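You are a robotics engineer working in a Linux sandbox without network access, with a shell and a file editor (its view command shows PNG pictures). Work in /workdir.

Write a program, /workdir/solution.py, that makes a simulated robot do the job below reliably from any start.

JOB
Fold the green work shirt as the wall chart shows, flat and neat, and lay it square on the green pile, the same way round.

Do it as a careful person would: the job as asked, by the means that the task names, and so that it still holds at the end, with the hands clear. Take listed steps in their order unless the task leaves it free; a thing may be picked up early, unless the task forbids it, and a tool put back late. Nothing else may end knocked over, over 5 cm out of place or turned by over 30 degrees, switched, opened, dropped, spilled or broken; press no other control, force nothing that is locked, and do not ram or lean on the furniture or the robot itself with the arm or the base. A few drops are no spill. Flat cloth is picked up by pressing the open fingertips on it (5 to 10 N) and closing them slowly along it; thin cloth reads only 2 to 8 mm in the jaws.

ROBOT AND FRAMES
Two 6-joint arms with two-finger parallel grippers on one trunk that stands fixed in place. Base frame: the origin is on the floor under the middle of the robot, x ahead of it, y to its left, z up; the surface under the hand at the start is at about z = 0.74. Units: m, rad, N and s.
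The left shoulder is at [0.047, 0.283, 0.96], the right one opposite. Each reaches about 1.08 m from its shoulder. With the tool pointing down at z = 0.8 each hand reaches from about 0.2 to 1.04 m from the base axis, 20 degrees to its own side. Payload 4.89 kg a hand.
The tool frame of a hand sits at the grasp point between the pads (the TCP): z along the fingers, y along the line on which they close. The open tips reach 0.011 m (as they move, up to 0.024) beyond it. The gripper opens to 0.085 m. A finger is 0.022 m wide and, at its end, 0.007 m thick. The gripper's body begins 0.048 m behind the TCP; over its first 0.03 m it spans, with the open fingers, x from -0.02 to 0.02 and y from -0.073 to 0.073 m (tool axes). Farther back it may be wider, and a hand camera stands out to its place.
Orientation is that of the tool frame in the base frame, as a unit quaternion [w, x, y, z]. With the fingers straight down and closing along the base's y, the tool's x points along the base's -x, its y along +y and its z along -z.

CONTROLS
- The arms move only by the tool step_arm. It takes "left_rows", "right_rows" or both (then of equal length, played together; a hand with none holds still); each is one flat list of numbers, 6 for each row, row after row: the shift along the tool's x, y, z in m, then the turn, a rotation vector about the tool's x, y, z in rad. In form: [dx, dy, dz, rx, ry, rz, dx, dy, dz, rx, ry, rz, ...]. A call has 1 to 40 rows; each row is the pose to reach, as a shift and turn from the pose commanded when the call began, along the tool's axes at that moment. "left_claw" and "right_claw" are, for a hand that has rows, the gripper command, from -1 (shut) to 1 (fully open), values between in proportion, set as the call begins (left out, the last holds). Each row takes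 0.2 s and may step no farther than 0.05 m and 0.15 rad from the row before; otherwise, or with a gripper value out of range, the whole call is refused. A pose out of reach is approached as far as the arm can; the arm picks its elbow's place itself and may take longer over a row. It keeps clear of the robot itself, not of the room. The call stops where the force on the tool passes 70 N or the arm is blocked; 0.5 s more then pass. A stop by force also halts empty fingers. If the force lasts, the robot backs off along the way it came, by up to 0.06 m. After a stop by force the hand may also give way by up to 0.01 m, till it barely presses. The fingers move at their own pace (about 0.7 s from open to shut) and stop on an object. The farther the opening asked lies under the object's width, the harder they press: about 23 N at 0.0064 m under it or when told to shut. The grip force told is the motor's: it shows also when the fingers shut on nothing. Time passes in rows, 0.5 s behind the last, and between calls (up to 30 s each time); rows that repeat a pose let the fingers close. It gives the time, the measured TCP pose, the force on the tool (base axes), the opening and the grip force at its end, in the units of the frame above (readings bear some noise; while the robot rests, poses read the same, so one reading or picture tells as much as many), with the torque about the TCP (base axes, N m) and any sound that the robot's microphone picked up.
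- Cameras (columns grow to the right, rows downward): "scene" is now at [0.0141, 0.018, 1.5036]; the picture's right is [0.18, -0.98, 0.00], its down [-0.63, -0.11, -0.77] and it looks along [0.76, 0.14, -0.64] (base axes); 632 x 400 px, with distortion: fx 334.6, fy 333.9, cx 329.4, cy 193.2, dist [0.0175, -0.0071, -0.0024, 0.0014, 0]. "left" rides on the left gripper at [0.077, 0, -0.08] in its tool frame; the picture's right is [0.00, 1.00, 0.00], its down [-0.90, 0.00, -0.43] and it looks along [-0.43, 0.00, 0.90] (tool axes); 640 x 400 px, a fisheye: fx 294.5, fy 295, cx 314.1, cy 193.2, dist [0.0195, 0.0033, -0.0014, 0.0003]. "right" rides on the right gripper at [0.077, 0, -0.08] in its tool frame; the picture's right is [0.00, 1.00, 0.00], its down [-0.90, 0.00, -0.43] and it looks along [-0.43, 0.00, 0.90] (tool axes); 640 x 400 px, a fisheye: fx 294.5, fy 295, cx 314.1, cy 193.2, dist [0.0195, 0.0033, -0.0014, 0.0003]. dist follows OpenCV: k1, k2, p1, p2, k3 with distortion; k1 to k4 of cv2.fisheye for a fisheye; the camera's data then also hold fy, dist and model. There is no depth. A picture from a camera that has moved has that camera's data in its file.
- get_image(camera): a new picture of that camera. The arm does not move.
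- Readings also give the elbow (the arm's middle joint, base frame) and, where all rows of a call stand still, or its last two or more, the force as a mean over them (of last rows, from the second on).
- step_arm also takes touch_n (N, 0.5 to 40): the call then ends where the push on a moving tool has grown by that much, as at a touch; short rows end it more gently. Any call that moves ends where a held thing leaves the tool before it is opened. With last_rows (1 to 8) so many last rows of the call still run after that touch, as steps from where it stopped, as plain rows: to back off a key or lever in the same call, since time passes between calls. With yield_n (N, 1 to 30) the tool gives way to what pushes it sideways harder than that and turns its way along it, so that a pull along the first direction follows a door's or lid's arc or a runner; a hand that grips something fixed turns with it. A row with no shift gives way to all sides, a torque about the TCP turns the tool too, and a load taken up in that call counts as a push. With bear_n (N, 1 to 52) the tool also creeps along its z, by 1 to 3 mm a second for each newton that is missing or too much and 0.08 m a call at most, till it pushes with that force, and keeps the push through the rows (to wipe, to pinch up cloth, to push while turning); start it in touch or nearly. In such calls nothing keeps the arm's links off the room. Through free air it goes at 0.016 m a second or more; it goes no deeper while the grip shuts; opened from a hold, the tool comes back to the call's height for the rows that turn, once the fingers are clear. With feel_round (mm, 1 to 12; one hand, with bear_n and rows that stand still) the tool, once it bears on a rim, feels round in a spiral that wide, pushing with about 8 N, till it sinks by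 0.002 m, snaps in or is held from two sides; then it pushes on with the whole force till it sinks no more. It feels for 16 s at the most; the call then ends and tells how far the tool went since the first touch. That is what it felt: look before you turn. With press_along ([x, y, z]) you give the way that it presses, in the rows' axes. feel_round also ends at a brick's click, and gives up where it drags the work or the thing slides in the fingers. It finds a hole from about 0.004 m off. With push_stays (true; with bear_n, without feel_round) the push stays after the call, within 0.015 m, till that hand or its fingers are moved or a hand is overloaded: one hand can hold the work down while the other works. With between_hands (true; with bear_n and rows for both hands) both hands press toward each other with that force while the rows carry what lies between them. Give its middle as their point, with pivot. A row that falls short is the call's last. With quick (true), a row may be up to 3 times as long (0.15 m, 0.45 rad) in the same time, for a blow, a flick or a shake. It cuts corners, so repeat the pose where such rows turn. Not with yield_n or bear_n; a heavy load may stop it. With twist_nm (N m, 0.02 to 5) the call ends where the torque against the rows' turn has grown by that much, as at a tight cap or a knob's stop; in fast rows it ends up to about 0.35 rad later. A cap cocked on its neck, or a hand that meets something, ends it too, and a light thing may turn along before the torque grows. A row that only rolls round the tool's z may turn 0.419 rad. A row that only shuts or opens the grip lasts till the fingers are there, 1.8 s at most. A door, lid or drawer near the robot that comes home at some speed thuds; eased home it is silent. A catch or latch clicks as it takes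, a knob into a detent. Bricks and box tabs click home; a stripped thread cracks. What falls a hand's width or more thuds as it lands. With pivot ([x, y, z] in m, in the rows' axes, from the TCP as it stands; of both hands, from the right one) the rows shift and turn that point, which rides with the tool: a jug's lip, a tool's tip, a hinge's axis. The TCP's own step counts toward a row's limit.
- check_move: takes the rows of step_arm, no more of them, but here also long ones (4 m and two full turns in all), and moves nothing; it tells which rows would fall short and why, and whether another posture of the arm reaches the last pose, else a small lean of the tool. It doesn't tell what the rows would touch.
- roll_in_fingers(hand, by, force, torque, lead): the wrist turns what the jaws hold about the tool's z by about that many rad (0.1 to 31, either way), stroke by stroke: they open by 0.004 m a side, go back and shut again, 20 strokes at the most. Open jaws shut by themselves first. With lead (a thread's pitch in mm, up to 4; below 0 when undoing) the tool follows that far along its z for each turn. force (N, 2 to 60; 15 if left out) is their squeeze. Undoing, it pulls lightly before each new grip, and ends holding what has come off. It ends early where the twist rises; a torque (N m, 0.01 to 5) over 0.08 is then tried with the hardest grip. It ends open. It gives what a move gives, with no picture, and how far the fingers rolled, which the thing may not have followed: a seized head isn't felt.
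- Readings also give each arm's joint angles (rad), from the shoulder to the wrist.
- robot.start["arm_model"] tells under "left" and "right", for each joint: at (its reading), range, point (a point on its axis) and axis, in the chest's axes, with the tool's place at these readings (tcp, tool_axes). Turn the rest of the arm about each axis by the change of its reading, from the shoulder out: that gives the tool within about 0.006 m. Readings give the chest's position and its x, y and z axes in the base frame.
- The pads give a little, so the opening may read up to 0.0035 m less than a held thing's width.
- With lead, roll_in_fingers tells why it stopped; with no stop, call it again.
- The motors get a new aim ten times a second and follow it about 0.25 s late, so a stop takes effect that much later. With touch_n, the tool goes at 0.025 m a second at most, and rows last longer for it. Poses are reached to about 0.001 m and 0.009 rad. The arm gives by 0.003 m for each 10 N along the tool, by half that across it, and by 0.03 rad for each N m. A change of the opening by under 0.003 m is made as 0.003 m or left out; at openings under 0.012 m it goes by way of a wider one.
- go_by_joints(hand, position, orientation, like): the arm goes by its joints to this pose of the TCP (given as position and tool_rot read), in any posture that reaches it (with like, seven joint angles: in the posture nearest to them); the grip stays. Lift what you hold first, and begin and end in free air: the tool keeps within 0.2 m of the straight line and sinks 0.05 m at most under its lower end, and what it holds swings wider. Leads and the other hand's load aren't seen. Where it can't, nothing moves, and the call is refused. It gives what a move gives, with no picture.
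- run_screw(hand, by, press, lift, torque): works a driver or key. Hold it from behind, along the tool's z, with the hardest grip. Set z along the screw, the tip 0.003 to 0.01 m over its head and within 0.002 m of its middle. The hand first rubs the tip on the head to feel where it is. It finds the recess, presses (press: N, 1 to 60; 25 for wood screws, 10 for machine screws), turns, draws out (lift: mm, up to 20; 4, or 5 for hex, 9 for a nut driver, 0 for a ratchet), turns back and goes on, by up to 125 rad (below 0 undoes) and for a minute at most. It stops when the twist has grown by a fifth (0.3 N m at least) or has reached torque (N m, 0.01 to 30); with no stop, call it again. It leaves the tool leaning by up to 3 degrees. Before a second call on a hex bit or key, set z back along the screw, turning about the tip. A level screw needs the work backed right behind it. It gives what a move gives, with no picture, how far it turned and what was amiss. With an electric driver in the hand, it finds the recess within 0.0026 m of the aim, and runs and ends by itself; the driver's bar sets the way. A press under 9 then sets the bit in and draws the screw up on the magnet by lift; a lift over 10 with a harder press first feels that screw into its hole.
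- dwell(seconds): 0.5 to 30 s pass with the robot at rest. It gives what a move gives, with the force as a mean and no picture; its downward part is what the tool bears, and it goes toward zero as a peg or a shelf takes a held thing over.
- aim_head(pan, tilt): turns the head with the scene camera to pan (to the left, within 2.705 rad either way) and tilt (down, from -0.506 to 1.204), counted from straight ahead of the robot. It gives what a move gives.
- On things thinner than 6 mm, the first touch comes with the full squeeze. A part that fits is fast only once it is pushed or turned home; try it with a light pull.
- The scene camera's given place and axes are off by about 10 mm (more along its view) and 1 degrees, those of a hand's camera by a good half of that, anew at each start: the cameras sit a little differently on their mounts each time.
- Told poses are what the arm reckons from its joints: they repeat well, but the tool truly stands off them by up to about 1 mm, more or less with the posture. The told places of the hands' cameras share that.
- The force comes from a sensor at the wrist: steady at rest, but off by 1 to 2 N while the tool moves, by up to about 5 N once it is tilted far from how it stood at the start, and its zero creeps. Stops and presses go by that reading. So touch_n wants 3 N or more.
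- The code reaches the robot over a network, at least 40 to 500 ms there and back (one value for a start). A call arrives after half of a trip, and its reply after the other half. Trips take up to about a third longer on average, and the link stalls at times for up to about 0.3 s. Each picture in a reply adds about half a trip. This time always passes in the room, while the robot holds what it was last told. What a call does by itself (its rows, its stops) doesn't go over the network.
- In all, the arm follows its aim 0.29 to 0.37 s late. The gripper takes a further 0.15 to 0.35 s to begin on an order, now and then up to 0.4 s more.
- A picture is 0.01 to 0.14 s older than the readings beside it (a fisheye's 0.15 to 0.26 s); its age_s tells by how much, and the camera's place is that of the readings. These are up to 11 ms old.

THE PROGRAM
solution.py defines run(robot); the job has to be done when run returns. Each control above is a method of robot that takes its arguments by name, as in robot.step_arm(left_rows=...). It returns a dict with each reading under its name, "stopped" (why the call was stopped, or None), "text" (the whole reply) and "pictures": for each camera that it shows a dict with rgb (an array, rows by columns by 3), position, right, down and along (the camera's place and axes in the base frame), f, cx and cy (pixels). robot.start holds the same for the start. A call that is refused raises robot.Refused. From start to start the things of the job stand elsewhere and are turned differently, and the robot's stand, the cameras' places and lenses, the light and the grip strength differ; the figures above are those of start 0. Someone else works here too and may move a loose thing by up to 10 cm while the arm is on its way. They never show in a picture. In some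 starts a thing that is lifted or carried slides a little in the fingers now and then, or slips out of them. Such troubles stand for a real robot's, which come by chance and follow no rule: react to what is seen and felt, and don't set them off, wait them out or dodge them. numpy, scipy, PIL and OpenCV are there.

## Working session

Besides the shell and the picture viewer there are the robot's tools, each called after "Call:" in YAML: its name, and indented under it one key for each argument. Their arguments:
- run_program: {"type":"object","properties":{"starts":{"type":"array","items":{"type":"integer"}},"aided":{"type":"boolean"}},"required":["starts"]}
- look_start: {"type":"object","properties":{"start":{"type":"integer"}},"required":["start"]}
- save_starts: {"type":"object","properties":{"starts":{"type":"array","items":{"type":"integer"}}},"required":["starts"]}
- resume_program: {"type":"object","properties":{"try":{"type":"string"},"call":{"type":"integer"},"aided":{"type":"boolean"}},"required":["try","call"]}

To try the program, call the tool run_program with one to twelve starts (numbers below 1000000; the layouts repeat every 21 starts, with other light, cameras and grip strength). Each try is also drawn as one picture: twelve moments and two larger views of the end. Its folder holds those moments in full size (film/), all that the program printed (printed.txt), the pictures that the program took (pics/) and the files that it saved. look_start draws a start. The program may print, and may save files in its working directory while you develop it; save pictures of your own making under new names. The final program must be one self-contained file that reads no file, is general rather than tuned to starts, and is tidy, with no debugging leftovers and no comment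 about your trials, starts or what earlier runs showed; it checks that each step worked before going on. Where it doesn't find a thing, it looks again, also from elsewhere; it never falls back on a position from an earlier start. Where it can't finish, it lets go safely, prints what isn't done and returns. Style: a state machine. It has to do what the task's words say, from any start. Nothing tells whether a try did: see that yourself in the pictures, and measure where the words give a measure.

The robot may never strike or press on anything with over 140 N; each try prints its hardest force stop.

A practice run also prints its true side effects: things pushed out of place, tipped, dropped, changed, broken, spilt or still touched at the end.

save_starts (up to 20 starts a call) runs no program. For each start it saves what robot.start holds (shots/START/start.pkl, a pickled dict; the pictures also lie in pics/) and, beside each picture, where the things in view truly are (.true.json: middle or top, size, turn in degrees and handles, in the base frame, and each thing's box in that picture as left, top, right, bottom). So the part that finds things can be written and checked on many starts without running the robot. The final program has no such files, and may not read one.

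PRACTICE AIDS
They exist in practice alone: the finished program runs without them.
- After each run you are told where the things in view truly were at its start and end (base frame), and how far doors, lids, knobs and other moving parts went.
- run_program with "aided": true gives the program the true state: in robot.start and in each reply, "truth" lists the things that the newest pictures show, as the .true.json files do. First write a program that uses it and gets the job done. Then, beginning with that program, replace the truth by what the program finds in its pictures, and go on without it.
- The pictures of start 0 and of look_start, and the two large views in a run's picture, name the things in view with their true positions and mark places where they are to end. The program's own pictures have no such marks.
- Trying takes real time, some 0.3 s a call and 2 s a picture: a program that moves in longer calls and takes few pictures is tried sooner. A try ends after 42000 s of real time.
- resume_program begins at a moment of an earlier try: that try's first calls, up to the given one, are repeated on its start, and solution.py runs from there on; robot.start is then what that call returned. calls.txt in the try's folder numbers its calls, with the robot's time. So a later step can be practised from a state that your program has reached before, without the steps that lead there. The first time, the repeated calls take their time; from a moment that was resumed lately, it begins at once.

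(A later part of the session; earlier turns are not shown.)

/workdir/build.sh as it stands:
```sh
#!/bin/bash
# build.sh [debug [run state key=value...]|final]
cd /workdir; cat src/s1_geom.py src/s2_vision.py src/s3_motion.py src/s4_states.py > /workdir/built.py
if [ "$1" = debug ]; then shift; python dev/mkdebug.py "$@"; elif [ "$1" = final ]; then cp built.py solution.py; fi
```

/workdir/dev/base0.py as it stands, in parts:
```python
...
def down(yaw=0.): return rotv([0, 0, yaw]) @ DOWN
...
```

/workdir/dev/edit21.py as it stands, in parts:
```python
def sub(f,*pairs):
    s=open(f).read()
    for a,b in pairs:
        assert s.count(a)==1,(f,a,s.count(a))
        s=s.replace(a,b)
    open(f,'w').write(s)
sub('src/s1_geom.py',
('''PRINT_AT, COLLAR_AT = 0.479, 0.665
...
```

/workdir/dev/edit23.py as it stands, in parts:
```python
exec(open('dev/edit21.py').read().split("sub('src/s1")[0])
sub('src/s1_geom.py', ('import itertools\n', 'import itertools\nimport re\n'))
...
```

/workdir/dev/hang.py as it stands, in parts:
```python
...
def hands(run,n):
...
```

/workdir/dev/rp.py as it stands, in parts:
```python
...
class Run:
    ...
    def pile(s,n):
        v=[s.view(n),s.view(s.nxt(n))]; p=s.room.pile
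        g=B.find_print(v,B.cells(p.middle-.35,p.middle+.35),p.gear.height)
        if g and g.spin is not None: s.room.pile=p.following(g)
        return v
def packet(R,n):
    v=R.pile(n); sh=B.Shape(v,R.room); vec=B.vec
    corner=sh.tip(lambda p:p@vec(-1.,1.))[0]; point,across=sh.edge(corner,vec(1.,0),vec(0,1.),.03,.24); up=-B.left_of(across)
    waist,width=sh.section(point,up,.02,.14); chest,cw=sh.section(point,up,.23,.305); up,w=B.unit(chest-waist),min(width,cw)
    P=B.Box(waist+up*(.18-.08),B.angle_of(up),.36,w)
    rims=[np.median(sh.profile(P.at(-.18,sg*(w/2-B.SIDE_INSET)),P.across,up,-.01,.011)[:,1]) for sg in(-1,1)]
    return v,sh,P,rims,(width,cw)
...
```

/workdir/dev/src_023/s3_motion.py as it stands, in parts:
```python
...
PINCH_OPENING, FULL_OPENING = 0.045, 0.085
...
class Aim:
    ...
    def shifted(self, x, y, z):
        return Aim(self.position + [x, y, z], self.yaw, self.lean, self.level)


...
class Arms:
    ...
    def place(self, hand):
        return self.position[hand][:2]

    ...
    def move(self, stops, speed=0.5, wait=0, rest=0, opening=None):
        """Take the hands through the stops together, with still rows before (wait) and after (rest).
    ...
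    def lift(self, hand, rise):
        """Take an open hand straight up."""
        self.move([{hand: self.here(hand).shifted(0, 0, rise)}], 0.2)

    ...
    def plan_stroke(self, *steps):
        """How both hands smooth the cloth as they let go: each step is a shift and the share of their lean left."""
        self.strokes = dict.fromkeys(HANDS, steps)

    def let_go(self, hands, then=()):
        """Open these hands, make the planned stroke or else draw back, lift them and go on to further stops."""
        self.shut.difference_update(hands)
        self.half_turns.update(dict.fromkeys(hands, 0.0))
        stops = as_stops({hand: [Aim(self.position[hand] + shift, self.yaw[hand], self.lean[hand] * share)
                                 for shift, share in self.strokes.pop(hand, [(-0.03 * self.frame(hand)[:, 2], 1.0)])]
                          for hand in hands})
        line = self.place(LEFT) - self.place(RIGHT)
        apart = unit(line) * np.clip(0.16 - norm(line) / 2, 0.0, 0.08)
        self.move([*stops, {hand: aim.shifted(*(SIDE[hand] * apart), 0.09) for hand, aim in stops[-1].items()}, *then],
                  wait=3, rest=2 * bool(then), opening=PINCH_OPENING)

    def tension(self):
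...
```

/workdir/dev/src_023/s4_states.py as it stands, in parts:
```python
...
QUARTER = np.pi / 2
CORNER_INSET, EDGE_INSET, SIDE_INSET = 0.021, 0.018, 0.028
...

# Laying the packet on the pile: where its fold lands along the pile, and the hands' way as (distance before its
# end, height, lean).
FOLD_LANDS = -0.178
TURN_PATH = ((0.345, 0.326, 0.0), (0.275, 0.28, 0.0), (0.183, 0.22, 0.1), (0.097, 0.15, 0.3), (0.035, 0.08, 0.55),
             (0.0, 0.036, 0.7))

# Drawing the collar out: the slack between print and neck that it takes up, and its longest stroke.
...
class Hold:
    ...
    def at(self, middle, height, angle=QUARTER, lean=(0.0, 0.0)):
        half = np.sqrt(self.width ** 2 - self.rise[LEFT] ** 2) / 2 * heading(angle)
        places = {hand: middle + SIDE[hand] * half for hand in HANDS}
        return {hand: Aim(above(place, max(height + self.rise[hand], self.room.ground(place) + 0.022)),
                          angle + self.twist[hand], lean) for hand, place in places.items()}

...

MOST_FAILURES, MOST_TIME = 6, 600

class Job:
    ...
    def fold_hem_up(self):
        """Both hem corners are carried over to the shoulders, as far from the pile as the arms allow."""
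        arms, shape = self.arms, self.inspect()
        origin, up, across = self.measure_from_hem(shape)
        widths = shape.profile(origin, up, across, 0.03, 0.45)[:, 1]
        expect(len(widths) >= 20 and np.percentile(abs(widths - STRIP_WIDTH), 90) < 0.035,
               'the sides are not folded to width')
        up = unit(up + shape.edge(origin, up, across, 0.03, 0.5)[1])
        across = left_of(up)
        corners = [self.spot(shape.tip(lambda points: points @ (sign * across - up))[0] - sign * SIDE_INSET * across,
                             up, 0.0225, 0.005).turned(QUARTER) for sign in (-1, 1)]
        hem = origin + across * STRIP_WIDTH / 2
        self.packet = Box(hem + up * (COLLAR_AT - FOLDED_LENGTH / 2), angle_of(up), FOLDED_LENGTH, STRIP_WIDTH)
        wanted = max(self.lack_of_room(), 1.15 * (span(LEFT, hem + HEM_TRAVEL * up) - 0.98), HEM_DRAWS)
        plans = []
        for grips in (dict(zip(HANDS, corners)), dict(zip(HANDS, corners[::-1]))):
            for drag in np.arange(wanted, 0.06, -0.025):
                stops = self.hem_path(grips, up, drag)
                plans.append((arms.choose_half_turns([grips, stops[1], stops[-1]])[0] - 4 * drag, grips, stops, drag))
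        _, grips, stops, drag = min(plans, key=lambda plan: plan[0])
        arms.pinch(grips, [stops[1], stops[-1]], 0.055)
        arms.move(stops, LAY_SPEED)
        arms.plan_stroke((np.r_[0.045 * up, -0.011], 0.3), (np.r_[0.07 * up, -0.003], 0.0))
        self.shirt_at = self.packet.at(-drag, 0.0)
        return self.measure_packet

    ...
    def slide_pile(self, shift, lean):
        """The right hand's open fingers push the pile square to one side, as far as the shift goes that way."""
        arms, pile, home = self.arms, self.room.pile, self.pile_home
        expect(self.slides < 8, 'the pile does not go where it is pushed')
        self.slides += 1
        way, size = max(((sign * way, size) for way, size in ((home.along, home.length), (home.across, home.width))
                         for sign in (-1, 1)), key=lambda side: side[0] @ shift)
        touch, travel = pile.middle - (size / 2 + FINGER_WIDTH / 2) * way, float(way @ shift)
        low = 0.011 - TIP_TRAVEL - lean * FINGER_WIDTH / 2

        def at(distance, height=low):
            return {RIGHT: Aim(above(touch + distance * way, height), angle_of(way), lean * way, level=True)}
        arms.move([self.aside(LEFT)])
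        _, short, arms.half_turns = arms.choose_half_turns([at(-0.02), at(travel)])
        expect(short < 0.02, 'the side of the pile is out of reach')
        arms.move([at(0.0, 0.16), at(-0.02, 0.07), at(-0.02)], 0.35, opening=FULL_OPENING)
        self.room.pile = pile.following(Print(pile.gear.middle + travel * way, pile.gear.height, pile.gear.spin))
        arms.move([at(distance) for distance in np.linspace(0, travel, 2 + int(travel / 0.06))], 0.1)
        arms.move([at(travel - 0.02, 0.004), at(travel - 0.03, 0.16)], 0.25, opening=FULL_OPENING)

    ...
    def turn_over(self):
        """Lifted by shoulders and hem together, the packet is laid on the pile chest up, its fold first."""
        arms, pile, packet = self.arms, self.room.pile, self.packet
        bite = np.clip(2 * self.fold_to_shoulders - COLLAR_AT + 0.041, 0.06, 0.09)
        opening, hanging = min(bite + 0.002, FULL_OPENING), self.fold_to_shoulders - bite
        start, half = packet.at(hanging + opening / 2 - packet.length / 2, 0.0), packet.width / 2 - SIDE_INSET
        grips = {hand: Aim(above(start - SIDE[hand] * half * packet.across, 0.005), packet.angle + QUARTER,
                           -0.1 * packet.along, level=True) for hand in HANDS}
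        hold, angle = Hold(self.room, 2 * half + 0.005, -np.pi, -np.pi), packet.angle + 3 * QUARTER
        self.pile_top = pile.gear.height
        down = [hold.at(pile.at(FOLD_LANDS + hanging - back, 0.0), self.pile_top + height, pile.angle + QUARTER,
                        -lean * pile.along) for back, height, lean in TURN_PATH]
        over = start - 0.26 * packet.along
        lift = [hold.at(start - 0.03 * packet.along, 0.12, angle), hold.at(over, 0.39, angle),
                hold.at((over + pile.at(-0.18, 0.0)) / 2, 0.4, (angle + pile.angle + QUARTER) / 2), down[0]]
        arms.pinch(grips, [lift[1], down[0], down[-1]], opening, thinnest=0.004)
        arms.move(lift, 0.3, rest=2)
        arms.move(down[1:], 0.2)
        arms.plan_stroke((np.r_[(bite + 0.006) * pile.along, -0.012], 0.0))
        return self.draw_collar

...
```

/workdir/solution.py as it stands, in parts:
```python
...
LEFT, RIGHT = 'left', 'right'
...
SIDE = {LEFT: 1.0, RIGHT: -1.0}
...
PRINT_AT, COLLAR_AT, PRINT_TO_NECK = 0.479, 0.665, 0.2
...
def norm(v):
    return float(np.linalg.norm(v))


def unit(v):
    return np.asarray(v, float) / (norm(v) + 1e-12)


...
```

```bash
cd /workdir; python - <<'E'
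exec(open('dev/edit21.py').read().split("sub('src/s1")[0])
sub('src/s3_motion.py',
('''        """Open these hands, make the planned stroke or else draw back, lift them and go on to further stops."""
''','''        """Open these hands, make the planned stroke or else draw back, lift them and go on to further stops.

        A thick fold can stay between half-open fingers, so they open fully while they are still low.
        """
'''),
('''        line = self.place(LEFT) - self.place(RIGHT)
        apart = unit(line) * np.clip(0.16 - norm(line) / 2, 0.0, 0.08)
        self.move([*stops, {hand: aim.shifted(*(SIDE[hand] * apart), 0.09) for hand, aim in stops[-1].items()}, *then],
                  wait=3, rest=2 * bool(then), opening=PINCH_OPENING)
''','''        low = {hand: aim.shifted(0, 0, 0.025) for hand, aim in stops[-1].items()}
        line = self.place(LEFT) - self.place(RIGHT)
        apart = unit(line) * np.clip(0.16 - norm(line) / 2, 0.0, 0.08)
        self.move([*stops, low], wait=3, opening=PINCH_OPENING)
        self.move([{hand: aim.shifted(0, 0, 0.03) for hand, aim in low.items()},
                   {hand: aim.shifted(*(SIDE[hand] * apart), 0.07) for hand, aim in low.items()}],
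                  wait=1, opening=FULL_OPENING)
        if then:
            self.move(then, rest=2, opening=PINCH_OPENING)
'''))
sub('src/s4_states.py',
('''# Laying the packet on the pile: where its fold lands along the pile, and the hands' way as (distance before its
# end, height, lean).
FOLD_LANDS = -0.178
TURN_PATH = ((0.345, 0.326, 0.0), (0.275, 0.28, 0.0), (0.183, 0.22, 0.1), (0.097, 0.15, 0.3), (0.035, 0.08, 0.55),
             (0.0, 0.036, 0.7))
''','''# Laying the packet on the pile: how far from its fold the inner fingers are set, so that they stand well on the hem,
# where the fold lands along the pile, and the hands' way as (distance from there, height, lean), the first two as
# shares of the length that hangs from the hands.
FOLD_TO_FINGERS, FOLD_LANDS = 0.259, -0.178
TURN_PATH = ((-0.27, 1.2, 0.0), (-0.01, 1.03, 0.0), (0.33, 0.81, 0.1), (0.645, 0.55, 0.3), (0.87, 0.3, 0.55),
             (1.0, 0.14, 0.7))
'''),
('''MOST_FAILURES, MOST_TIME = 6, 600''','''MOST_FAILURES, MOST_SLIDES, MOST_TIME = 6, 16, 85'''),
('''self.slides < 8''','''self.slides < MOST_SLIDES'''),
('''        arms.plan_stroke((np.r_[0.045 * up, -0.011], 0.3), (np.r_[0.07 * up, -0.003], 0.0))
''','''        arms.plan_stroke((np.r_[0.045 * up, -0.011], 0.3), (np.r_[0.07 * up, -0.003], 0.0), (np.r_[0.1 * up, 0.008], 0.0))
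'''),
('''        bite = np.clip(2 * self.fold_to_shoulders - COLLAR_AT + 0.041, 0.06, 0.09)
        opening, hanging = min(bite + 0.002, FULL_OPENING), self.fold_to_shoulders - bite
        start, half = packet.at(hanging + opening / 2 - packet.length / 2, 0.0), packet.width / 2 - SIDE_INSET
''','''        bite = np.clip(self.fold_to_shoulders - FOLD_TO_FINGERS, 0.09, 0.097)
        hanging = self.fold_to_shoulders - bite
        start, half = packet.at(hanging + FULL_OPENING / 2 - packet.length / 2, 0.0), packet.width / 2 - SIDE_INSET
'''),
('''-0.1 * packet.along, level=True)''','''-0.08 * packet.along, level=True)'''),
('''        down = [hold.at(pile.at(FOLD_LANDS + hanging - back, 0.0), self.pile_top + height, pile.angle + QUARTER,
                        -lean * pile.along) for back, height, lean in TURN_PATH]
''','''        down = [hold.at(pile.at(FOLD_LANDS + ahead * hanging, 0.0), self.pile_top + height * hanging,
                        pile.angle + QUARTER, -lean * pile.along) for ahead, height, lean in TURN_PATH]
'''),
('''[lift[1], down[0], down[-1]], opening, thinnest=0.004)''','''[lift[1], down[0], down[-1]], FULL_OPENING, thinnest=0.004)'''))
E
./build.sh final; awk 'length>120{print FILENAME": "FNR": "length}' solution.py; cat dev/endkin.py; sed -n 1,200p sim/go.py | head -80
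```

```text
solution.py: 1211: 122
"""kinematics of the end phase with ideal perception in all layouts"""
import sys,os,pickle
G={}; exec(''.join(open('/workdir/src/'+f).read() for f in('s1_geom.py','s2_vision.py','s3_motion.py','s4_states.py')),G); globals().update(G)
L={0:(.34,.43,(.68,-.424),-5),1:(.39,.08,(.748,-.757),-4),2:(.29,.08,(.565,-.752),13),3:(.29,.38,(.585,-.416),-10),4:(.24,.43,(.566,-.399),-10),5:(.19,.38,(.464,-.38),0),6:(.34,.33,(.657,-.50),-10),7:(.24,.48,(.503,-.384),-1),8:(.19,.38,(.566,-.456),-7),9:(.44,.03,(.771,-.797),3),10:(.19,.38,(.56,-.416),20),11:(.39,.18,(.731,-.606),14),12:(.29,.18,(.611,-.627),-2),13:(.29,.38,(.559,-.472),7),14:(.24,.33,(.462,-.44),-1),15:(.29,.38,(.667,-.446),-4),16:(.34,.33,(.626,-.529),11),17:(.19,.38,(.484,-.481),8),18:(.34,.43,(.599,-.332),-1),19:(.34,.33,(.685,-.51),11),20:(.24,.33,(.597,-.516),7)}
class Bot:
    class Refused(Exception): pass
    start={h+k:v for h,y in((LEFT,.24),(RIGHT,-.2)) for k,v in(('_position',vec(.5,y,1.1)),('_tool_rot',[0,0,1,0]),('_gripper_width',.005),('_wrist_force',[0,0,5.]))}
    start['time']=0
G['Eyes']=lambda r:None
def trial(n,shift=(0,0),dyaw=0,verbose=False,why=False,pw=.275,pa=0):
    xf,yp,pc,yaw=L[n]; job=Job(Bot); room=job.room; arms=job.arms
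    room.front,room.back,room.wall,room.left,room.tall=xf,xf+.79,yp-1.034,yp+.004,yp+.175
    a=np.radians(yaw+dyaw); pc=vec(*pc)+shift; room.pile=Box(pc,a,.36,.286,Print(pc-.027*heading(a),.034,a)); W={}; now=['']; rows=[0]; LE={}; PL=[]; PS=[]
    sp=job.slide_pile
    def slide(shift,lean):
        PL.clear(); sp(shift,lean); w=unit(PL[-1][0][:2]-PL[0][0][:2])
        PS.append('%s way %s from %s yaw %.2f lean %s tip %.4f'%(now[0],w.round(1),PL[0][0][:2].round(2),wrap(PL[0][2]-angle_of(w)),[round(float(PL[i][1]@w),2) for i in np.linspace(0,len(PL)-1,5).astype(int)],min(p[2]-TABLE+.012*np.cos(norm(l))-.011*np.sin(norm(l)) for p,l,_ in PL)))
    job.slide_pile=slide
    def play(track,opening=None,**feel):
        for i in range(len(next(iter(track.values())))):
            rows[0]+=1; old={h:(arms.position[h],arms.yaw[h],arms.lean[h]) for h in HANDS}
            for t in(.5,1):
                B={}; w=W.setdefault(now[0],dict(apart=9,clear=9,stretch=0,near=9,side=0,roll=0))
                for h in HANDS:
                    p,y,l=[o+(q-o)*t for o,q in zip(old[h],track[h][i])] if h in track else old[h]
                    b,st,sw,ro=[x[0] for x in arm_shape(h,p,tool_frame(y,l)[None])]; B[h]=b
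                    ro+=2*np.pi*np.round((angle_of(p-arm_base(h))-y-ro)/(2*np.pi))
                    c=room.clearance(b[2:-1])-BALL_RADII[2:-1]
                    if why and c.min()<-.005: print(now[0],h,c.argmin()+2,b[c.argmin()+2].round(2),c.min().round(3),p.round(2),round(y,2),l.round(2))
                    w['clear']=min(w['clear'],(room.clearance(b[2:-1])-BALL_RADII[2:-1]).min()); w['stretch']=max(w['stretch'],st); w['near']=min(w['near'],st); w['side']=max(w['side'],abs(sw)); w['roll']=max(w['roll'],abs(ro))
                D=np.linalg.norm(B[LEFT][:,None]-B[RIGHT],axis=2)-BALL_RADII[:,None]-BALL_RADII; w['apart']=min(w['apart'],D.min())
            for h in track: arms.position[h],arms.yaw[h],arms.lean[h]=track[h][i]
            if feel and now[0]=='pat': LE['pat']=max(LE.get('pat',0),norm(arms.lean[RIGHT]))
            if now[0] in('back','fetch') and arms.height(RIGHT)<0: PL.append((arms.position[RIGHT],arms.lean[RIGHT],arms.yaw[RIGHT]))
            if verbose and now[0] in verbose: print(now[0],{h:(arms.position[h].round(2).tolist(),round(arms.yaw[h],2),arms.lean[h].round(2).tolist()) for h in HANDS},round(D.min(),3),np.unravel_index(D.argmin(),D.shape))
    arms.play=play; arms.read_pose=lambda *a,**k:None; arms.measured=lambda h:(arms.position[h],arms.frame(h))
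    class Flat:
        def __init__(s,origin,w): s.o,s.w=origin,w
        def profile(s,*a): return np.array([(t,s.w) for t in np.arange(.03,.45,.01)])
        def edge(s,o,al,*a): return o,al
        def tip(s,score,reach=0):
            P=np.array([s.o,s.o+[s.w,0.012]]); return P[np.argmax(score(P))],None
    end=job.side_hold(.62)[1]; origin=vec(end[0]-.025,end[1]+.31-.002); up=vec(0,-1.); across=vec(1.,0); out=[]
    job.shirt_at=origin+.33*up+.13*across
    def inspect():
        arms.move([{hand: vantage(hand, job.shirt_at + [0.0, 0.17 * SIDE[hand]], -SIDE[hand]*QUARTER) for hand in HANDS}]); now[0]='hem'
        return Flat(origin,.255)
    job.inspect=inspect; job.measure_from_hem=lambda s:(origin,up,across); now[0]='pre'
    job.fold_hem_up(); mid=job.shirt_at.copy(); drag=mid[1]-(origin[1]-.485)
    def pop():
        job.look_at_pile(); p=room.pile
        return Print(p.gear.middle-.025*p.along,.05,p.gear.spin),None
    job.print_on_pile=pop
    def look(t,i=0.):
        stop={hand: vantage(hand, vec(*target), -SIDE[hand]*i) for hand,target in t.items()}
        if any(h in arms.shut or arms.height(h)<.15 for h in stop): arms.let_go(list(stop),[stop])
        else: arms.half_turns.update(dict.fromkeys(stop,0.)); arms.move([stop])
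    job.look=look
    try:
        for _ in range(6):
            now[0]='measure'; look({LEFT:mid+[0,.12],RIGHT:(mid+[0,-.25]+room.pile.middle)/2},QUARTER); job.packet=Box(mid,-QUARTER+pa,.36,pw)
            if job.lack_of_room()>.025: now[0]='room'; out.append('room%.2f'%job.lack_of_room()); job.make_room(); mid=job.shirt_at; look({LEFT:mid+[0,.12],RIGHT:(mid+[0,-.25]+room.pile.middle)/2},QUARTER)
            elif norm(job.shift_into_reach())>.025: now[0]='fetch'; out.append('fetch%s'%job.shift_into_reach().round(2)); job.fetch_pile()
            else: break
        out.append('gap%.2f'%(mid[1]-.18-room.right()))
        job.fold_to_shoulders=.353
        now[0]='turn'; job.turn_over(); now[0]='draw'; job.draw_collar(); now[0]='check'; job.look_at_pile(); room.pile.gear=Print(room.pile.gear.middle,.052,room.pile.gear.spin)
        while job.pile_is_away(): now[0]='back'; job.slide_pile(job.pile_home.middle-room.pile.middle,.25); job.look_at_pile()
        now[0]='pat'; job.smooth_chest(); now[0]='last'; job.look_at_pile()
        out.append('patlean%.2f'%LE.get('pat',0)); out.append('\n   '+'\n   '.join(PS))
    except Unlike as e: out.append('UNLIKE '+now[0]+' '+str(e))
    bad=[f'{s}:{k}={v:.3f}' for s,w in W.items() for k,v in w.items() if dict(apart=v<.012,clear=v<-.001,stretch=v>.807,near=v<.19,side=v>.89,roll=v>3.0)[k]]
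    print(n,'drag%.2f'%drag,*out,'rows',rows[0],'turn apart %.3f'%W['turn']['apart'],'|',*bad,flush=True)
if __name__=='__main__':
    o=eval(sys.argv[2]) if len(sys.argv)>2 else {}
    for n in eval(sys.argv[1]): trial(n,**o)
"""go.py starts [key=value ...]: run the sources in my simulator. begin=/until= state names, every= film period, view="""
import sys,time,subprocess,traceback,io,contextlib,copy
from world import *
STATES='survey take_heap take_any take_packet take_tail pinch_tail lay_diagonal take_collar hand_over take_hem lay_half_folded take_second_corner hang_by_hem swap_hands take_shoulder lay_face_down smooth_first_side fold_second_side fold_hem_up measure_packet make_room fetch_pile turn_over draw_collar smooth_chest look_over check return_pile clear_up'.split()
TAB=(-.222,.016)
class Until(BaseException): pass
def freeze(o,G):
    if type(o).__name__ in G and isinstance(G[type(o).__name__],type) and type(o).__module__=='builtins' or type(o).__name__ in('Box','Print','Room','Arms','Eyes','View','Job','Hold','Aim'):
        return ('__obj__',type(o).__name__,{k:freeze(v,G) for k,v in o.__dict__.items() if k not in('robot','room','shape') and not callable(v)})
    if type(o) is dict: return {k:freeze(v,G) for k,v in o.items()}
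    return o
def thaw(o,G):
    if isinstance(o,tuple) and len(o)==3 and isinstance(o[0],str) and o[0]=='__obj__':
        x=G[o[1]].__new__(G[o[1]]); x.__dict__.update({k:thaw(v,G) for k,v in o[2].items()}); return x
    if type(o) is dict: return {k:thaw(v,G) for k,v in o.items()}
    return o
def folds(s):
    c=s.c; x=c.x[:,:2]; uv=c.uv; out=[]
    a,b=c.at(0,.36),c.at(0,.62); up=unit(x[b]-x[a]); ac=left_of(up)
    for y in(.03,.2,.36,.5,.6):
        k=np.where(abs(uv[:,1]-y)<.012)[0]; r=x[k]@ac; out.append('%.0f..%.0f(%.0f)'%(uv[k[r.argmin()],0]*1000,uv[k[r.argmax()],0]*1000,np.ptp(r)*1000))
    t=x@up; return ' '.join(out)+' len %.0f top %.0f'%(np.ptp(t)*1000,(c.x[:,2].max()-.74)*1000)
def trial(n,cheat=True,slips=(),seed=None,par={},over={},verbose=True,film=True,mut=.5,begin=None,until=None,every=0,view='top',zoom=1.6,tag='',skip=0,lax=True,debug=False):
    G={}; exec(compile(''.join(open('/workdir/src/'+f).read() for f in('s1_geom.py','s2_vision.py','s3_motion.py','s4_states.py')),'/workdir/built.py','exec'),G); G.update(over)
    if debug:
        os.chdir('/tmp'); G={}; exec(compile(open('/workdir/solution.py').read(),'/workdir/solution.py','exec'),G); lax=False
    if lax:
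        def expect(c,m):
            if not c:
                print('       UNLIKE',m)
                if not any(k in m for k in('width','one side in','first side','shoulders do')): raise G['Unlike'](m)
        G['expect']=expect
    out='/tmp/sim%d%s'%(n,tag); os.makedirs(out,exist_ok=True); s=Sim(n,out=out,seed=seed,par=par,mut=mut); J=G['Job']; job=J(s); log=[]
    if begin:
        sd,jd,rd=pickle.load(open(f'{out}/{begin}.pkl','rb')); s.__dict__.update(sd); s.film=[]; s.warn=[]; job.__dict__.update(thaw(jd,G).__dict__); job.room=job.arms.room=thaw(rd,G); job.arms.robot=job.eyes.robot=s
        s.par.update(par); s.mut=mut; s.boxes()
    s.slips=list(slips); t00=s.t
    def centre(): x=s.c.x[:,:3]; return (x.max(0)+x.min(0))/2
    if every:
        tick=s.tick; nxt=[s.t+skip]
        def tk():
            tick()
            if s.t>=nxt[0] and s.quiet<5:
                nxt[0]=s.t+every
                for v in view.split(','): s.snap(log[-1],v,at=centre(),zoom=zoom)
        s.tick=tk
    def wrapstate(name):
        f=getattr(J,name)
        def g(self,*a):
            if name not in log and name!=begin and name!='survey' and not debug:
                pickle.dump(({k:v for k,v in s.__dict__.items() if not callable(v) and k not in('film','ray','wood','start')},freeze(job,G),freeze(job.room,G)),open(f'{out}/{name}.pkl','wb'))
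            if verbose: print('%6.1f %s'%(s.t,name),folds(s) if name in('smooth_first_side','fold_second_side','fold_hem_up','turn_over') else s.score() if name=='check' else '')
            if name==until and log: raise Until
            log.append(name)
            try: return f(self,*a)
            finally:
                if film and not every and name not in('survey','take_heap'): s.snap(name)
        g.__name__=name; setattr(J,name,g)
    for name in STATES:
        if hasattr(J,name): wrapstate(name)
    if begin: J.survey=lambda self:getattr(self,begin)
    ld=J.lay_doubled; J.lay_doubled=lambda self,least:ld(self,least*.9)
    st=G['Arms'].stretch; fresh=[1] if begin and begin not in('take_heap','lay_half_folded') else []
    def stretch(self,most):
        if cheat and log[-1]=='lay_half_folded' and not fresh:
            fresh.append(1); s.cheating=False; c=s.c; a,b=vec(*TAB),vec(0,.50); c.w[:]=1; c.v[:]=0
            pl,pr=[s.pose[h][0]+s.pose[h][1][:,2]*.018 for h in HANDS]; e=unit(b-a); t=(c.uv-a)@e/norm(b-a); r=(c.uv-a)@left_of(e)
            E=pr-pl; N=unit(np.cross([0,0,1],E)); c.x[:,:3]=pl+t[:,None]*E+np.outer(r*.6,N)+np.outer(-.8*abs(r)-.10*np.sin(np.pi*np.clip(t,0,1)),[0,0,1]); c.p[:]=c.x
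            for h,uv in((LEFT,a),(RIGHT,b)):
                k=np.where(np.linalg.norm(c.uv-uv,axis=1)<.018)[0]; p,R=s.pose[h]; c.w[k]=0; q=(c.x[k,:3]-p)@R
                s.grip[h]=dict(k=k,fixed=q); s.minw[h]=s.wid[h]=.004
            t0=s.t
            for d,T in((400,.3),(60,.6),(15,1.),(3,.5)): c.damp=d; s.quiet=-200; s.idle(T)
            s.quiet=0; s.t=t0
        if cheat and log[-1]=='hang_by_hem' and all(s.grip.values()):
            c=s.c; us={h:c.uv[s.grip[h]['k']].mean(0) for h in HANDS}
            if all(abs(u[0])>.19 and u[1]<.05 for u in us.values()):
                a,b=[vec(np.sign(us[h][0])*.232,.006) for h in HANDS]; c.w[:]=1; c.v[:]=0
                pl,pr=[s.pose[h][0]+s.pose[h][1][:,2]*.015 for h in HANDS]; t=(c.uv[:,0]-a[0])/(b[0]-a[0]); E=pr-pl; N=unit(np.cross([0,0,1],E)); sg=s.rg.choice([-1,1])
                c.x[:,:3]=pl+t[:,None]*E+np.outer(-(c.uv[:,1]-.006),[0,0,1])+np.outer(sg*.08*np.sin(np.pi*np.clip(t,-.2,1.2)),N); c.p[:]=c.x
```

```bash
cd /workdir; python - <<'E'
exec(open('dev/edit21.py').read().split("sub('src/s1")[0])
sub('src/s4_states.py',
('''        arms.plan_stroke((np.r_[0.045 * up, -0.011], 0.3), (np.r_[0.07 * up, -0.003], 0.0), (np.r_[0.1 * up, 0.008], 0.0))
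''','''        arms.plan_stroke((np.r_[0.045 * up, -0.011], 0.3), (np.r_[0.07 * up, -0.003], 0.0),
                         (np.r_[0.1 * up, 0.008], 0.0))
'''))
E
./build.sh final; nproc; cd dev; (timeout 200 python endkin.py "range(0,7)" | grep -v "^   " > /tmp/k1.txt & timeout 200 python endkin.py "range(7,14)" | grep -v "^   " > /tmp/k2.txt & timeout 200 python endkin.py "range(14,21)" | grep -v "^   " > /tmp/k3.txt & (cd ../sim; timeout 240 python go.py 1 film=0 > /tmp/g1.txt 2>&1) & wait); cat /tmp/k[123].txt | cut -c1-200; tail -40 /tmp/g1.txt | cut -c1-220
```

```text
2
0 drag0.28 room0.05 fetch[0.02 0.22] gap0.05 patlean0.40 
1 drag0.31 fetch[-0.2   0.27] fetch[-0.24  0.02] gap0.02 patlean0.10 
2 drag0.31 fetch[-0.05  0.22] gap0.04 patlean0.00 
3 drag0.20 room0.05 fetch[0.02 0.12] gap0.05 patlean0.15 
4 drag0.14 gap0.05 patlean0.30 
5 drag0.11 gap0.03 patlean0.15 
6 drag0.21 room0.10 fetch[-0.02  0.24] fetch[-0.06  0.01] gap0.03 patlean0.25 
7 drag0.10 gap0.03 patlean0.45 
8 drag0.20 fetch[0.01 0.11] gap0.05 patlean0.25 
9 drag0.31 fetch[-0.25  0.24] fetch[-0.23 -0.01] gap0.05 patlean0.35 
10 drag0.15 gap0.05 patlean0.15 
11 drag0.29 fetch[-0.17  0.14] fetch[-0.12 -0.02] gap0.05 patlean0.00 
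12 drag0.31 fetch[-0.06  0.23] fetch[-0.06  0.  ] gap0.03 patlean0.00 
13 drag0.11 gap0.10 patlean0.30 
14 drag0.13 gap0.05 patlean0.10 
15 drag0.20 room0.10 fetch[0.01 0.21] gap0.05 patlean0.25 
16 drag0.19 fetch[-0.02  0.12] gap0.05 patlean0.30 
17 drag0.11 gap0.10 patlean0.25 
18 drag0.18 gap0.05 patlean0.05 
19 drag0.22 fetch[-0.03  0.16] gap0.02 patlean0.30 
20 drag0.18 fetch[-0.01  0.11] gap0.05 patlean0.20 
   8.2 take_heap 
  24.0 lay_half_folded 
       stretch 0.517 {'left': array([-0.226,  0.024]), 'right': array([0.   , 0.499])}
  35.6 take_second_corner 
  49.2 hang_by_hem 
       stretch 0.457 {'left': array([-0.238,  0.   ]), 'right': array([0.238, 0.   ])}
  64.2 take_shoulder 
  77.9 lay_face_down 
       stretch 0.602 {'left': array([-0.238,  0.   ]), 'right': array([-0.15 ,  0.625])}
  93.6 smooth_first_side -190..238(387) -190..238(411) -142..238(377) -142..360(463) -142..190(313) len 631 top 46
 110.3 fold_second_side -190..238(411) -190..238(405) -142..238(374) -142..360(472) -142..216(334) len 620 top 50
       UNLIKE the shirt does not lie face down with one side in
 129.6 fold_hem_up -190..71(241) -190..95(244) -142..119(242) -142..143(273) -142..166(292) len 624 top 63
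 148.0 measure_packet 
 156.4 fetch_pile 
 169.8 measure_packet 
 175.4 fetch_pile 
 186.1 measure_packet 
       UNLIKE the shoulders do not lie flat
 189.6 turn_over -190..71(230) -214..95(255) -214..119(268) -142..143(285) -142..166(301) len 347 top 76
turn_over: the left hand did not catch the cloth
 195.7 measure_packet 
       UNLIKE the shoulders do not lie flat
 203.5 turn_over -190..71(224) -214..95(249) -214..143(266) -142..143(284) -142..166(296) len 352 top 60
 222.3 draw_collar 
       UNLIKE the chest does not lie flat on top
draw_collar: the chest does not lie flat on top
 230.2 draw_collar 
       UNLIKE the chest does not lie flat on top
draw_collar: the chest does not lie flat on top
 232.7 draw_collar 
       UNLIKE the chest does not lie flat on top
draw_collar: the chest does not lie flat on top
 235.4 clear_up 
 239.2 return_pile 
 256.1 return_pile 
 271.5 return_pile 
Not done: folding the shirt onto the pile.
room [-0.    -0.01   0.02   0.004  0.179] pile [-0.003 -0.002] 0.003
1 return_pile BAD up=1 size 211x299 fill 0.93 edges(n,f,r,l) [-44. -97.  -1.  19.] yaw 14.0 collar 5 bump 65 t=273 rub 0.0 home [0.002 0.004] wall 40 ['left presses hard @193.8', 'right presses hard @196.5']
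```

```bash
cd /workdir/dev; (timeout 200 python endkin.py "range(0,11)" > /tmp/k1.txt & timeout 200 python endkin.py "range(11,21)" > /tmp/k2.txt & wait); cat /tmp/k[12].txt | grep -oE "^[0-9]+ drag|rows [0-9]+.*" | tr '\n' ' ' | sed 's/ \([0-9]* drag\)/\n\1/g'; echo; cd ../sim; sed 's#/workdir/src/#/workdir/dev/src_023/#' go.py > go_old.py; for n in 1 4 5 13; do (timeout 240 python go.py $n film=0 tag=\"n\" > /tmp/gn$n.txt 2>&1 & timeout 240 python go_old.py $n film=0 tag=\"o\" > /tmp/go$n.txt 2>&1 & wait); for v in n o; do echo "== $v $n"; grep -E "turn_over|UNLIKE|Done|Not done|BAD|GOOD|OK|Error" /tmp/g$v$n.txt | cut -c1-170 | uniq | tail -7; done; done
```

```text
0 drag rows 335 turn apart 0.050 | hem:clear=-0.013 fetch:clear=-0.006
1 drag rows 405 turn apart 0.020 |
2 drag rows 313 turn apart 0.019 | turn:clear=-0.014
3 drag rows 331 turn apart 0.051 |
4 drag rows 223 turn apart 0.040 | hem:stretch=0.807
5 drag rows 225 turn apart 0.032 |
6 drag rows 406 turn apart 0.051 |
7 drag rows 225 turn apart 0.035 | hem:stretch=0.807
8 drag rows 298 turn apart 0.045 |
9 drag rows 403 turn apart 0.026 |
10 drag rows 226 turn apart 0.040 |
11 drag rows 369 turn apart 0.033 | turn:clear=-0.002
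12 drag rows 375 turn apart 0.039 | back:near=0.189
13 drag rows 228 turn apart 0.042 | turn:clear=-0.003
14 drag rows 227 turn apart 0.028 |
15 drag rows 345 turn apart 0.049 |
16 drag rows 299 turn apart 0.038 | fetch:clear=-0.004
17 drag rows 228 turn apart 0.038 | turn:clear=-0.004
18 drag rows 223 turn apart 0.043 | hem:clear=-0.013
19 drag rows 303 turn apart 0.043 |
20 drag rows 302 turn apart 0.039 | 
== n 1
 189.6 turn_over -190..71(230) -214..95(255) -214..119(268) -142..143(285) -142..166(301) len 347 top 76
turn_over: the left hand did not catch the cloth
       UNLIKE the shoulders do not lie flat
 203.5 turn_over -190..71(224) -214..95(249) -214..143(266) -142..143(284) -142..166(296) len 352 top 60
       UNLIKE the chest does not lie flat on top
Not done: folding the shirt onto the pile.
1 return_pile BAD up=1 size 211x299 fill 0.93 edges(n,f,r,l) [-44. -97.  -1.  19.] yaw 14.0 collar 5 bump 65 t=273 rub 0.0 home [0.002 0.004] wall 27 ['left presses hard 
== o 1
       UNLIKE the shirt does not lie face down with one side in
       UNLIKE the shoulders do not lie flat
 175.3 turn_over -190..71(229) -214..95(234) -142..143(251) -142..143(285) -142..166(295) len 352 top 72
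 199.8 check BAD up=1 size 266x296 fill 0.91 edges(n,f,r,l) [-41. -55.   5.  13.] yaw 4.2 collar 1 bump 54 t=200 rub 0.0 home [-0.227  0.274]
Done: the shirt lies folded on the pile.
1 look_over BAD up=1 size 269x292 fill 0.92 edges(n,f,r,l) [-41. -52.   4.  12.] yaw 4.3 collar 2 bump 48 t=278 rub 0.0 home [0.002 0.004] wall 31 []
== n 4
       UNLIKE the first side is not folded in
       UNLIKE the shirt does not lie face down with one side in
       UNLIKE the shoulders do not lie flat
 147.3 turn_over -190..71(172) -190..95(224) -166..119(264) -142..119(255) -119..166(230) len 324 top 76
 181.5 check BAD up=1 size 252x271 fill 0.85 edges(n,f,r,l) [-27. -81. -21.   6.] yaw 3.3 collar 1 bump 37 t=181 rub 0.0 home [0. 0.]
Done: the shirt lies folded on the pile.
4 look_over BAD up=1 size 252x271 fill 0.85 edges(n,f,r,l) [-27. -81. -21.   6.] yaw 3.3 collar 1 bump 37 t=231 rub 0.0 home [0. 0.] wall 25 ['overstretch 2 @137.2', 'ove
== o 4
       UNLIKE the first side is not folded in
       UNLIKE the shirt does not lie face down with one side in
       UNLIKE the shoulders do not lie flat
 133.0 turn_over -238..71(173) -214..95(222) -166..119(257) -142..143(261) -119..194(229) len 320 top 85
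 156.9 check BAD up=1 size 235x276 fill 0.83 edges(n,f,r,l) [-66. -60. -11.   2.] yaw 4.7 collar -11 bump 58 t=157 rub 0.0 home [0. 0.]
Done: the shirt lies folded on the pile.
4 look_over BAD up=1 size 235x276 fill 0.83 edges(n,f,r,l) [-66. -60. -11.   2.] yaw 4.7 collar -11 bump 58 t=206 rub 0.0 home [0. 0.] wall 22 ['overstretch 2 @124.8', 'o
== n 5
       UNLIKE the chest does not lie flat on top
 184.8 check BAD up=1 size 217x283 fill 0.93 edges(n,f,r,l) [-46. -89.   4.  -7.] yaw 9.7 collar -8 bump 71 t=185 rub 0.0 home [0. 0.]
       UNLIKE the chest does not lie flat on top
 187.3 check BAD up=1 size 217x283 fill 0.93 edges(n,f,r,l) [-46. -89.   4.  -7.] yaw 9.7 collar -8 bump 71 t=187 rub 0.0 home [0. 0.]
       UNLIKE the chest does not lie flat on top
Not done: folding the shirt onto the pile.
5 return_pile BAD up=1 size 217x283 fill 0.93 edges(n,f,r,l) [-46. -89.   4.  -7.] yaw 9.7 collar -8 bump 71 t=195 rub 0.0 home [0. 0.] wall 20 ['overstretch 2 @138.0', '
== o 5
 134.2 turn_over -166..95(238) -166..95(240) -166..119(263) -142..119(261) -142..119(251) len 295 top 73
turn_over: the right hand did not catch the cloth
       UNLIKE the shoulders do not lie flat
 146.0 turn_over -166..95(216) -166..95(244) -166..119(270) -142..119(260) -142..119(253) len 298 top 70
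 178.8 check BAD up=1 size 220x276 fill 0.87 edges(n,f,r,l) [-62. -77. -19.  12.] yaw 19.0 collar 4 bump 46 t=179 rub 0.0 home [0. 0.]
Done: the shirt lies folded on the pile.
5 look_over BAD up=1 size 220x276 fill 0.87 edges(n,f,r,l) [-62. -77. -19.  12.] yaw 19.0 collar 4 bump 46 t=228 rub 0.0 home [0. 0.] wall 24 ['overstretch 2 @125.6', 'ov
== n 13
       UNLIKE the shirt does not come open
Not done: folding the shirt onto the pile.
13 return_pile BAD up=0 size 243x426 fill 0.70 edges(n,f,r,l) [ -64.   82. -411.  445.] yaw 113.7 collar 516 bump 84 t=126 rub 0.0 home [0. 0.] wall 16 []
== o 13
       UNLIKE the shirt does not come open
Not done: folding the shirt onto the pile.
13 return_pile BAD up=0 size 146x406 fill 0.83 edges(n,f,r,l) [ -58.   42. -409.  390.] yaw -5.0 collar 279 bump 68 t=648 rub 0.0 home [0. 0.] wall 175 ['left presses har
```

```bash
cd /workdir; diff dev/src_023/s3_motion.py src/s3_motion.py; diff dev/src_023/s4_states.py src/s4_states.py; cmp built.py solution.py && echo same; sed -n 80,130p sim/go.py | cut -c1-260; cat /tmp/gn5.txt | cut -c1-170 | tail -22
```

```text
267c267,270
<         """Open these hands, make the planned stroke or else draw back, lift them and go on to further stops."""
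---
>         """Open these hands, make the planned stroke or else draw back, lift them and go on to further stops.
> 
>         A thick fold can stay between half-open fingers, so they open fully while they are still low.
>         """
272a276
>         low = {hand: aim.shifted(0, 0, 0.025) for hand, aim in stops[-1].items()}
275,276c279,284
<         self.move([*stops, {hand: aim.shifted(*(SIDE[hand] * apart), 0.09) for hand, aim in stops[-1].items()}, *then],
<                   wait=3, rest=2 * bool(then), opening=PINCH_OPENING)
---
>         self.move([*stops, low], wait=3, opening=PINCH_OPENING)
>         self.move([{hand: aim.shifted(0, 0, 0.03) for hand, aim in low.items()},
>                    {hand: aim.shifted(*(SIDE[hand] * apart), 0.07) for hand, aim in low.items()}],
>                   wait=1, opening=FULL_OPENING)
>         if then:
>             self.move(then, rest=2, opening=PINCH_OPENING)
21,25c21,26
< # Laying the packet on the pile: where its fold lands along the pile, and the hands' way as (distance before its
< # end, height, lean).
< FOLD_LANDS = -0.178
< TURN_PATH = ((0.345, 0.326, 0.0), (0.275, 0.28, 0.0), (0.183, 0.22, 0.1), (0.097, 0.15, 0.3), (0.035, 0.08, 0.55),
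<              (0.0, 0.036, 0.7))
---
> # Laying the packet on the pile: how far from its fold the inner fingers are set, so that they stand well on the hem,
> # where the fold lands along the pile, and the hands' way as (distance from there, height, lean), the first two as
> # shares of the length that hangs from the hands.
> FOLD_TO_FINGERS, FOLD_LANDS = 0.259, -0.178
> TURN_PATH = ((-0.27, 1.2, 0.0), (-0.01, 1.03, 0.0), (0.33, 0.81, 0.1), (0.645, 0.55, 0.3), (0.87, 0.3, 0.55),
>              (1.0, 0.14, 0.7))
77c78
< MOST_FAILURES, MOST_TIME = 6, 600
---
> MOST_FAILURES, MOST_SLIDES, MOST_TIME = 6, 16, 85
361c362,363
<         arms.plan_stroke((np.r_[0.045 * up, -0.011], 0.3), (np.r_[0.07 * up, -0.003], 0.0))
---
>         arms.plan_stroke((np.r_[0.045 * up, -0.011], 0.3), (np.r_[0.07 * up, -0.003], 0.0),
>                          (np.r_[0.1 * up, 0.008], 0.0))
439c441
<         expect(self.slides < 8, 'the pile does not go where it is pushed')
---
>         expect(self.slides < MOST_SLIDES, 'the pile does not go where it is pushed')
464,466c466,468
<         bite = np.clip(2 * self.fold_to_shoulders - COLLAR_AT + 0.041, 0.06, 0.09)
<         opening, hanging = min(bite + 0.002, FULL_OPENING), self.fold_to_shoulders - bite
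<         start, half = packet.at(hanging + opening / 2 - packet.length / 2, 0.0), packet.width / 2 - SIDE_INSET
---
>         bite = np.clip(self.fold_to_shoulders - FOLD_TO_FINGERS, 0.09, 0.097)
>         hanging = self.fold_to_shoulders - bite
>         start, half = packet.at(hanging + FULL_OPENING / 2 - packet.length / 2, 0.0), packet.width / 2 - SIDE_INSET
468c470
<                            -0.1 * packet.along, level=True) for hand in HANDS}
---
>                            -0.08 * packet.along, level=True) for hand in HANDS}
471,472c473,474
<         down = [hold.at(pile.at(FOLD_LANDS + hanging - back, 0.0), self.pile_top + height, pile.angle + QUARTER,
<                         -lean * pile.along) for back, height, lean in TURN_PATH]
---
>         down = [hold.at(pile.at(FOLD_LANDS + ahead * hanging, 0.0), self.pile_top + height * hanging,
>                         pile.angle + QUARTER, -lean * pile.along) for ahead, height, lean in TURN_PATH]
476c478
<         arms.pinch(grips, [lift[1], down[0], down[-1]], opening, thinnest=0.004)
---
>         arms.pinch(grips, [lift[1], down[0], down[-1]], FULL_OPENING, thinnest=0.004)
same
                c.x[:,:3]=pl+t[:,None]*E+np.outer(-(c.uv[:,1]-.006),[0,0,1])+np.outer(sg*.08*np.sin(np.pi*np.clip(t,-.2,1.2)),N); c.p[:]=c.x
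                for h,uv in((LEFT,a),(RIGHT,b)):
                    k=np.array([c.at(*uv)]); p,R=s.pose[h]; c.w[k]=0; s.grip[h]=dict(k=k,fixed=vec(0,0,.015)[None])
                t0=s.t
                for d,T in((400,.3),(60,.6),(15,1.),(3,.5)): c.damp=d; s.quiet=-200; s.idle(T)
                s.quiet=0; s.t=t0
        r=st(self,most)
        if verbose: print('       stretch %.3f'%r,{h:s.c.uv[s.grip[h]['k']].mean(0).round(3) for h in HANDS if s.grip[h]})
        if film and not every and log[-1]!='lay_half_folded': s.snap('stretch','front')
        return r
    G['Arms'].stretch=stretch
    if cheat and not fresh:
        close=s.close; done=set(); s.cheating=True
        def cl(h):
            if log[-1]=='take_heap' and h not in done and not fresh:
                done.add(h); c=s.c; p,R=s.pose[h]; k=np.argsort(np.linalg.norm(c.x[:,:3]-p,axis=1))[:3] if h==RIGHT else np.array([c.at(*TAB)])
                s.grip[h]=dict(k=k,fixed=(c.x[k,:3]-p)@R*.3+[0,0,.012]); c.w[k]=0; s.minw[h]=.004
            else: close(h)
        s.close=cl
    t=time.time()
    try:
        if debug: G['Job']=lambda r:(job.__init__(r),job)[1]; G['run'](s)
        else: job.run(job.survey)
    except Until: pass
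    except Exception: traceback.print_exc()
    r=job.room
    if verbose and not begin: print('room',np.round([r.front-s.xf,r.back-s.xf-.8,r.wall-s.yw,r.left-s.yp,r.tall-s.yp],3),'pile',r.pile and (r.pile.middle-s.pile[0]).round(3),r.pile and round(r.pile.angle-s.pile[1],3))
    s.idle(1); print(n,log[-1],s.score() if not until else folds(s),'wall %.0f'%(time.time()-t),s.warn,flush=True); s.snap('end',at=centre(),zoom=2 if not until else zoom); s.snap('end','iso',at=centre(),zoom=2 if not until else zoom)
    pickle.dump(s.film,open(out+'/film.pkl','wb'))
    sheet(s.film[-20:],'/workdir/pics/s%d.png'%n,4 if len(s.film)<=16 else 5); return s,job,G
if __name__=='__main__':
    subprocess.run('/workdir/build.sh')
    def val(x):
        try: return eval(x,{})
        except Exception: return x
    kw={a.split('=')[0]:val(a.split('=',1)[1]) for a in sys.argv[2:]}
    for n in eval('['+sys.argv[1]+']'): trial(n,**kw)
       stretch 0.599 {'left': array([-0.238,  0.   ]), 'right': array([-0.142,  0.594])}
  85.1 smooth_first_side -190..238(404) -166..238(402) -142..238(379) -142..360(497) -142..238(359) len 597 top 93
 101.8 fold_second_side -190..238(386) -166..238(399) -142..238(379) -142..360(496) -142..238(359) len 597 top 95
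 122.2 fold_hem_up -166..95(245) -166..95(260) -166..95(239) -142..119(257) -142..119(232) len 593 top 62
 140.3 measure_packet 
       UNLIKE the shoulders do not lie flat
 148.5 turn_over -166..95(237) -166..95(242) -166..119(259) -142..119(261) -142..119(248) len 315 top 82
 165.6 draw_collar 
 181.7 check BAD up=1 size 217x283 fill 0.93 edges(n,f,r,l) [-46. -89.   4.  -7.] yaw 9.7 collar -8 bump 71 t=182 rub 0.0 home [0. 0.]
       UNLIKE the chest does not lie flat on top
check: the chest does not lie flat on top
 184.8 check BAD up=1 size 217x283 fill 0.93 edges(n,f,r,l) [-46. -89.   4.  -7.] yaw 9.7 collar -8 bump 71 t=185 rub 0.0 home [0. 0.]
       UNLIKE the chest does not lie flat on top
check: the chest does not lie flat on top
 187.3 check BAD up=1 size 217x283 fill 0.93 edges(n,f,r,l) [-46. -89.   4.  -7.] yaw 9.7 collar -8 bump 71 t=187 rub 0.0 home [0. 0.]
       UNLIKE the chest does not lie flat on top
check: the chest does not lie flat on top
 190.0 clear_up 
 193.8 return_pile 
Not done: folding the shirt onto the pile.
room [-0.    -0.01   0.02   0.004  0.179] pile [-0. -0.] 0.002
5 return_pile BAD up=1 size 217x283 fill 0.93 edges(n,f,r,l) [-46. -89.   4.  -7.] yaw 9.7 collar -8 bump 71 t=195 rub 0.0 home [0. 0.] wall 20 ['overstretch 2 @138.0', '
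```

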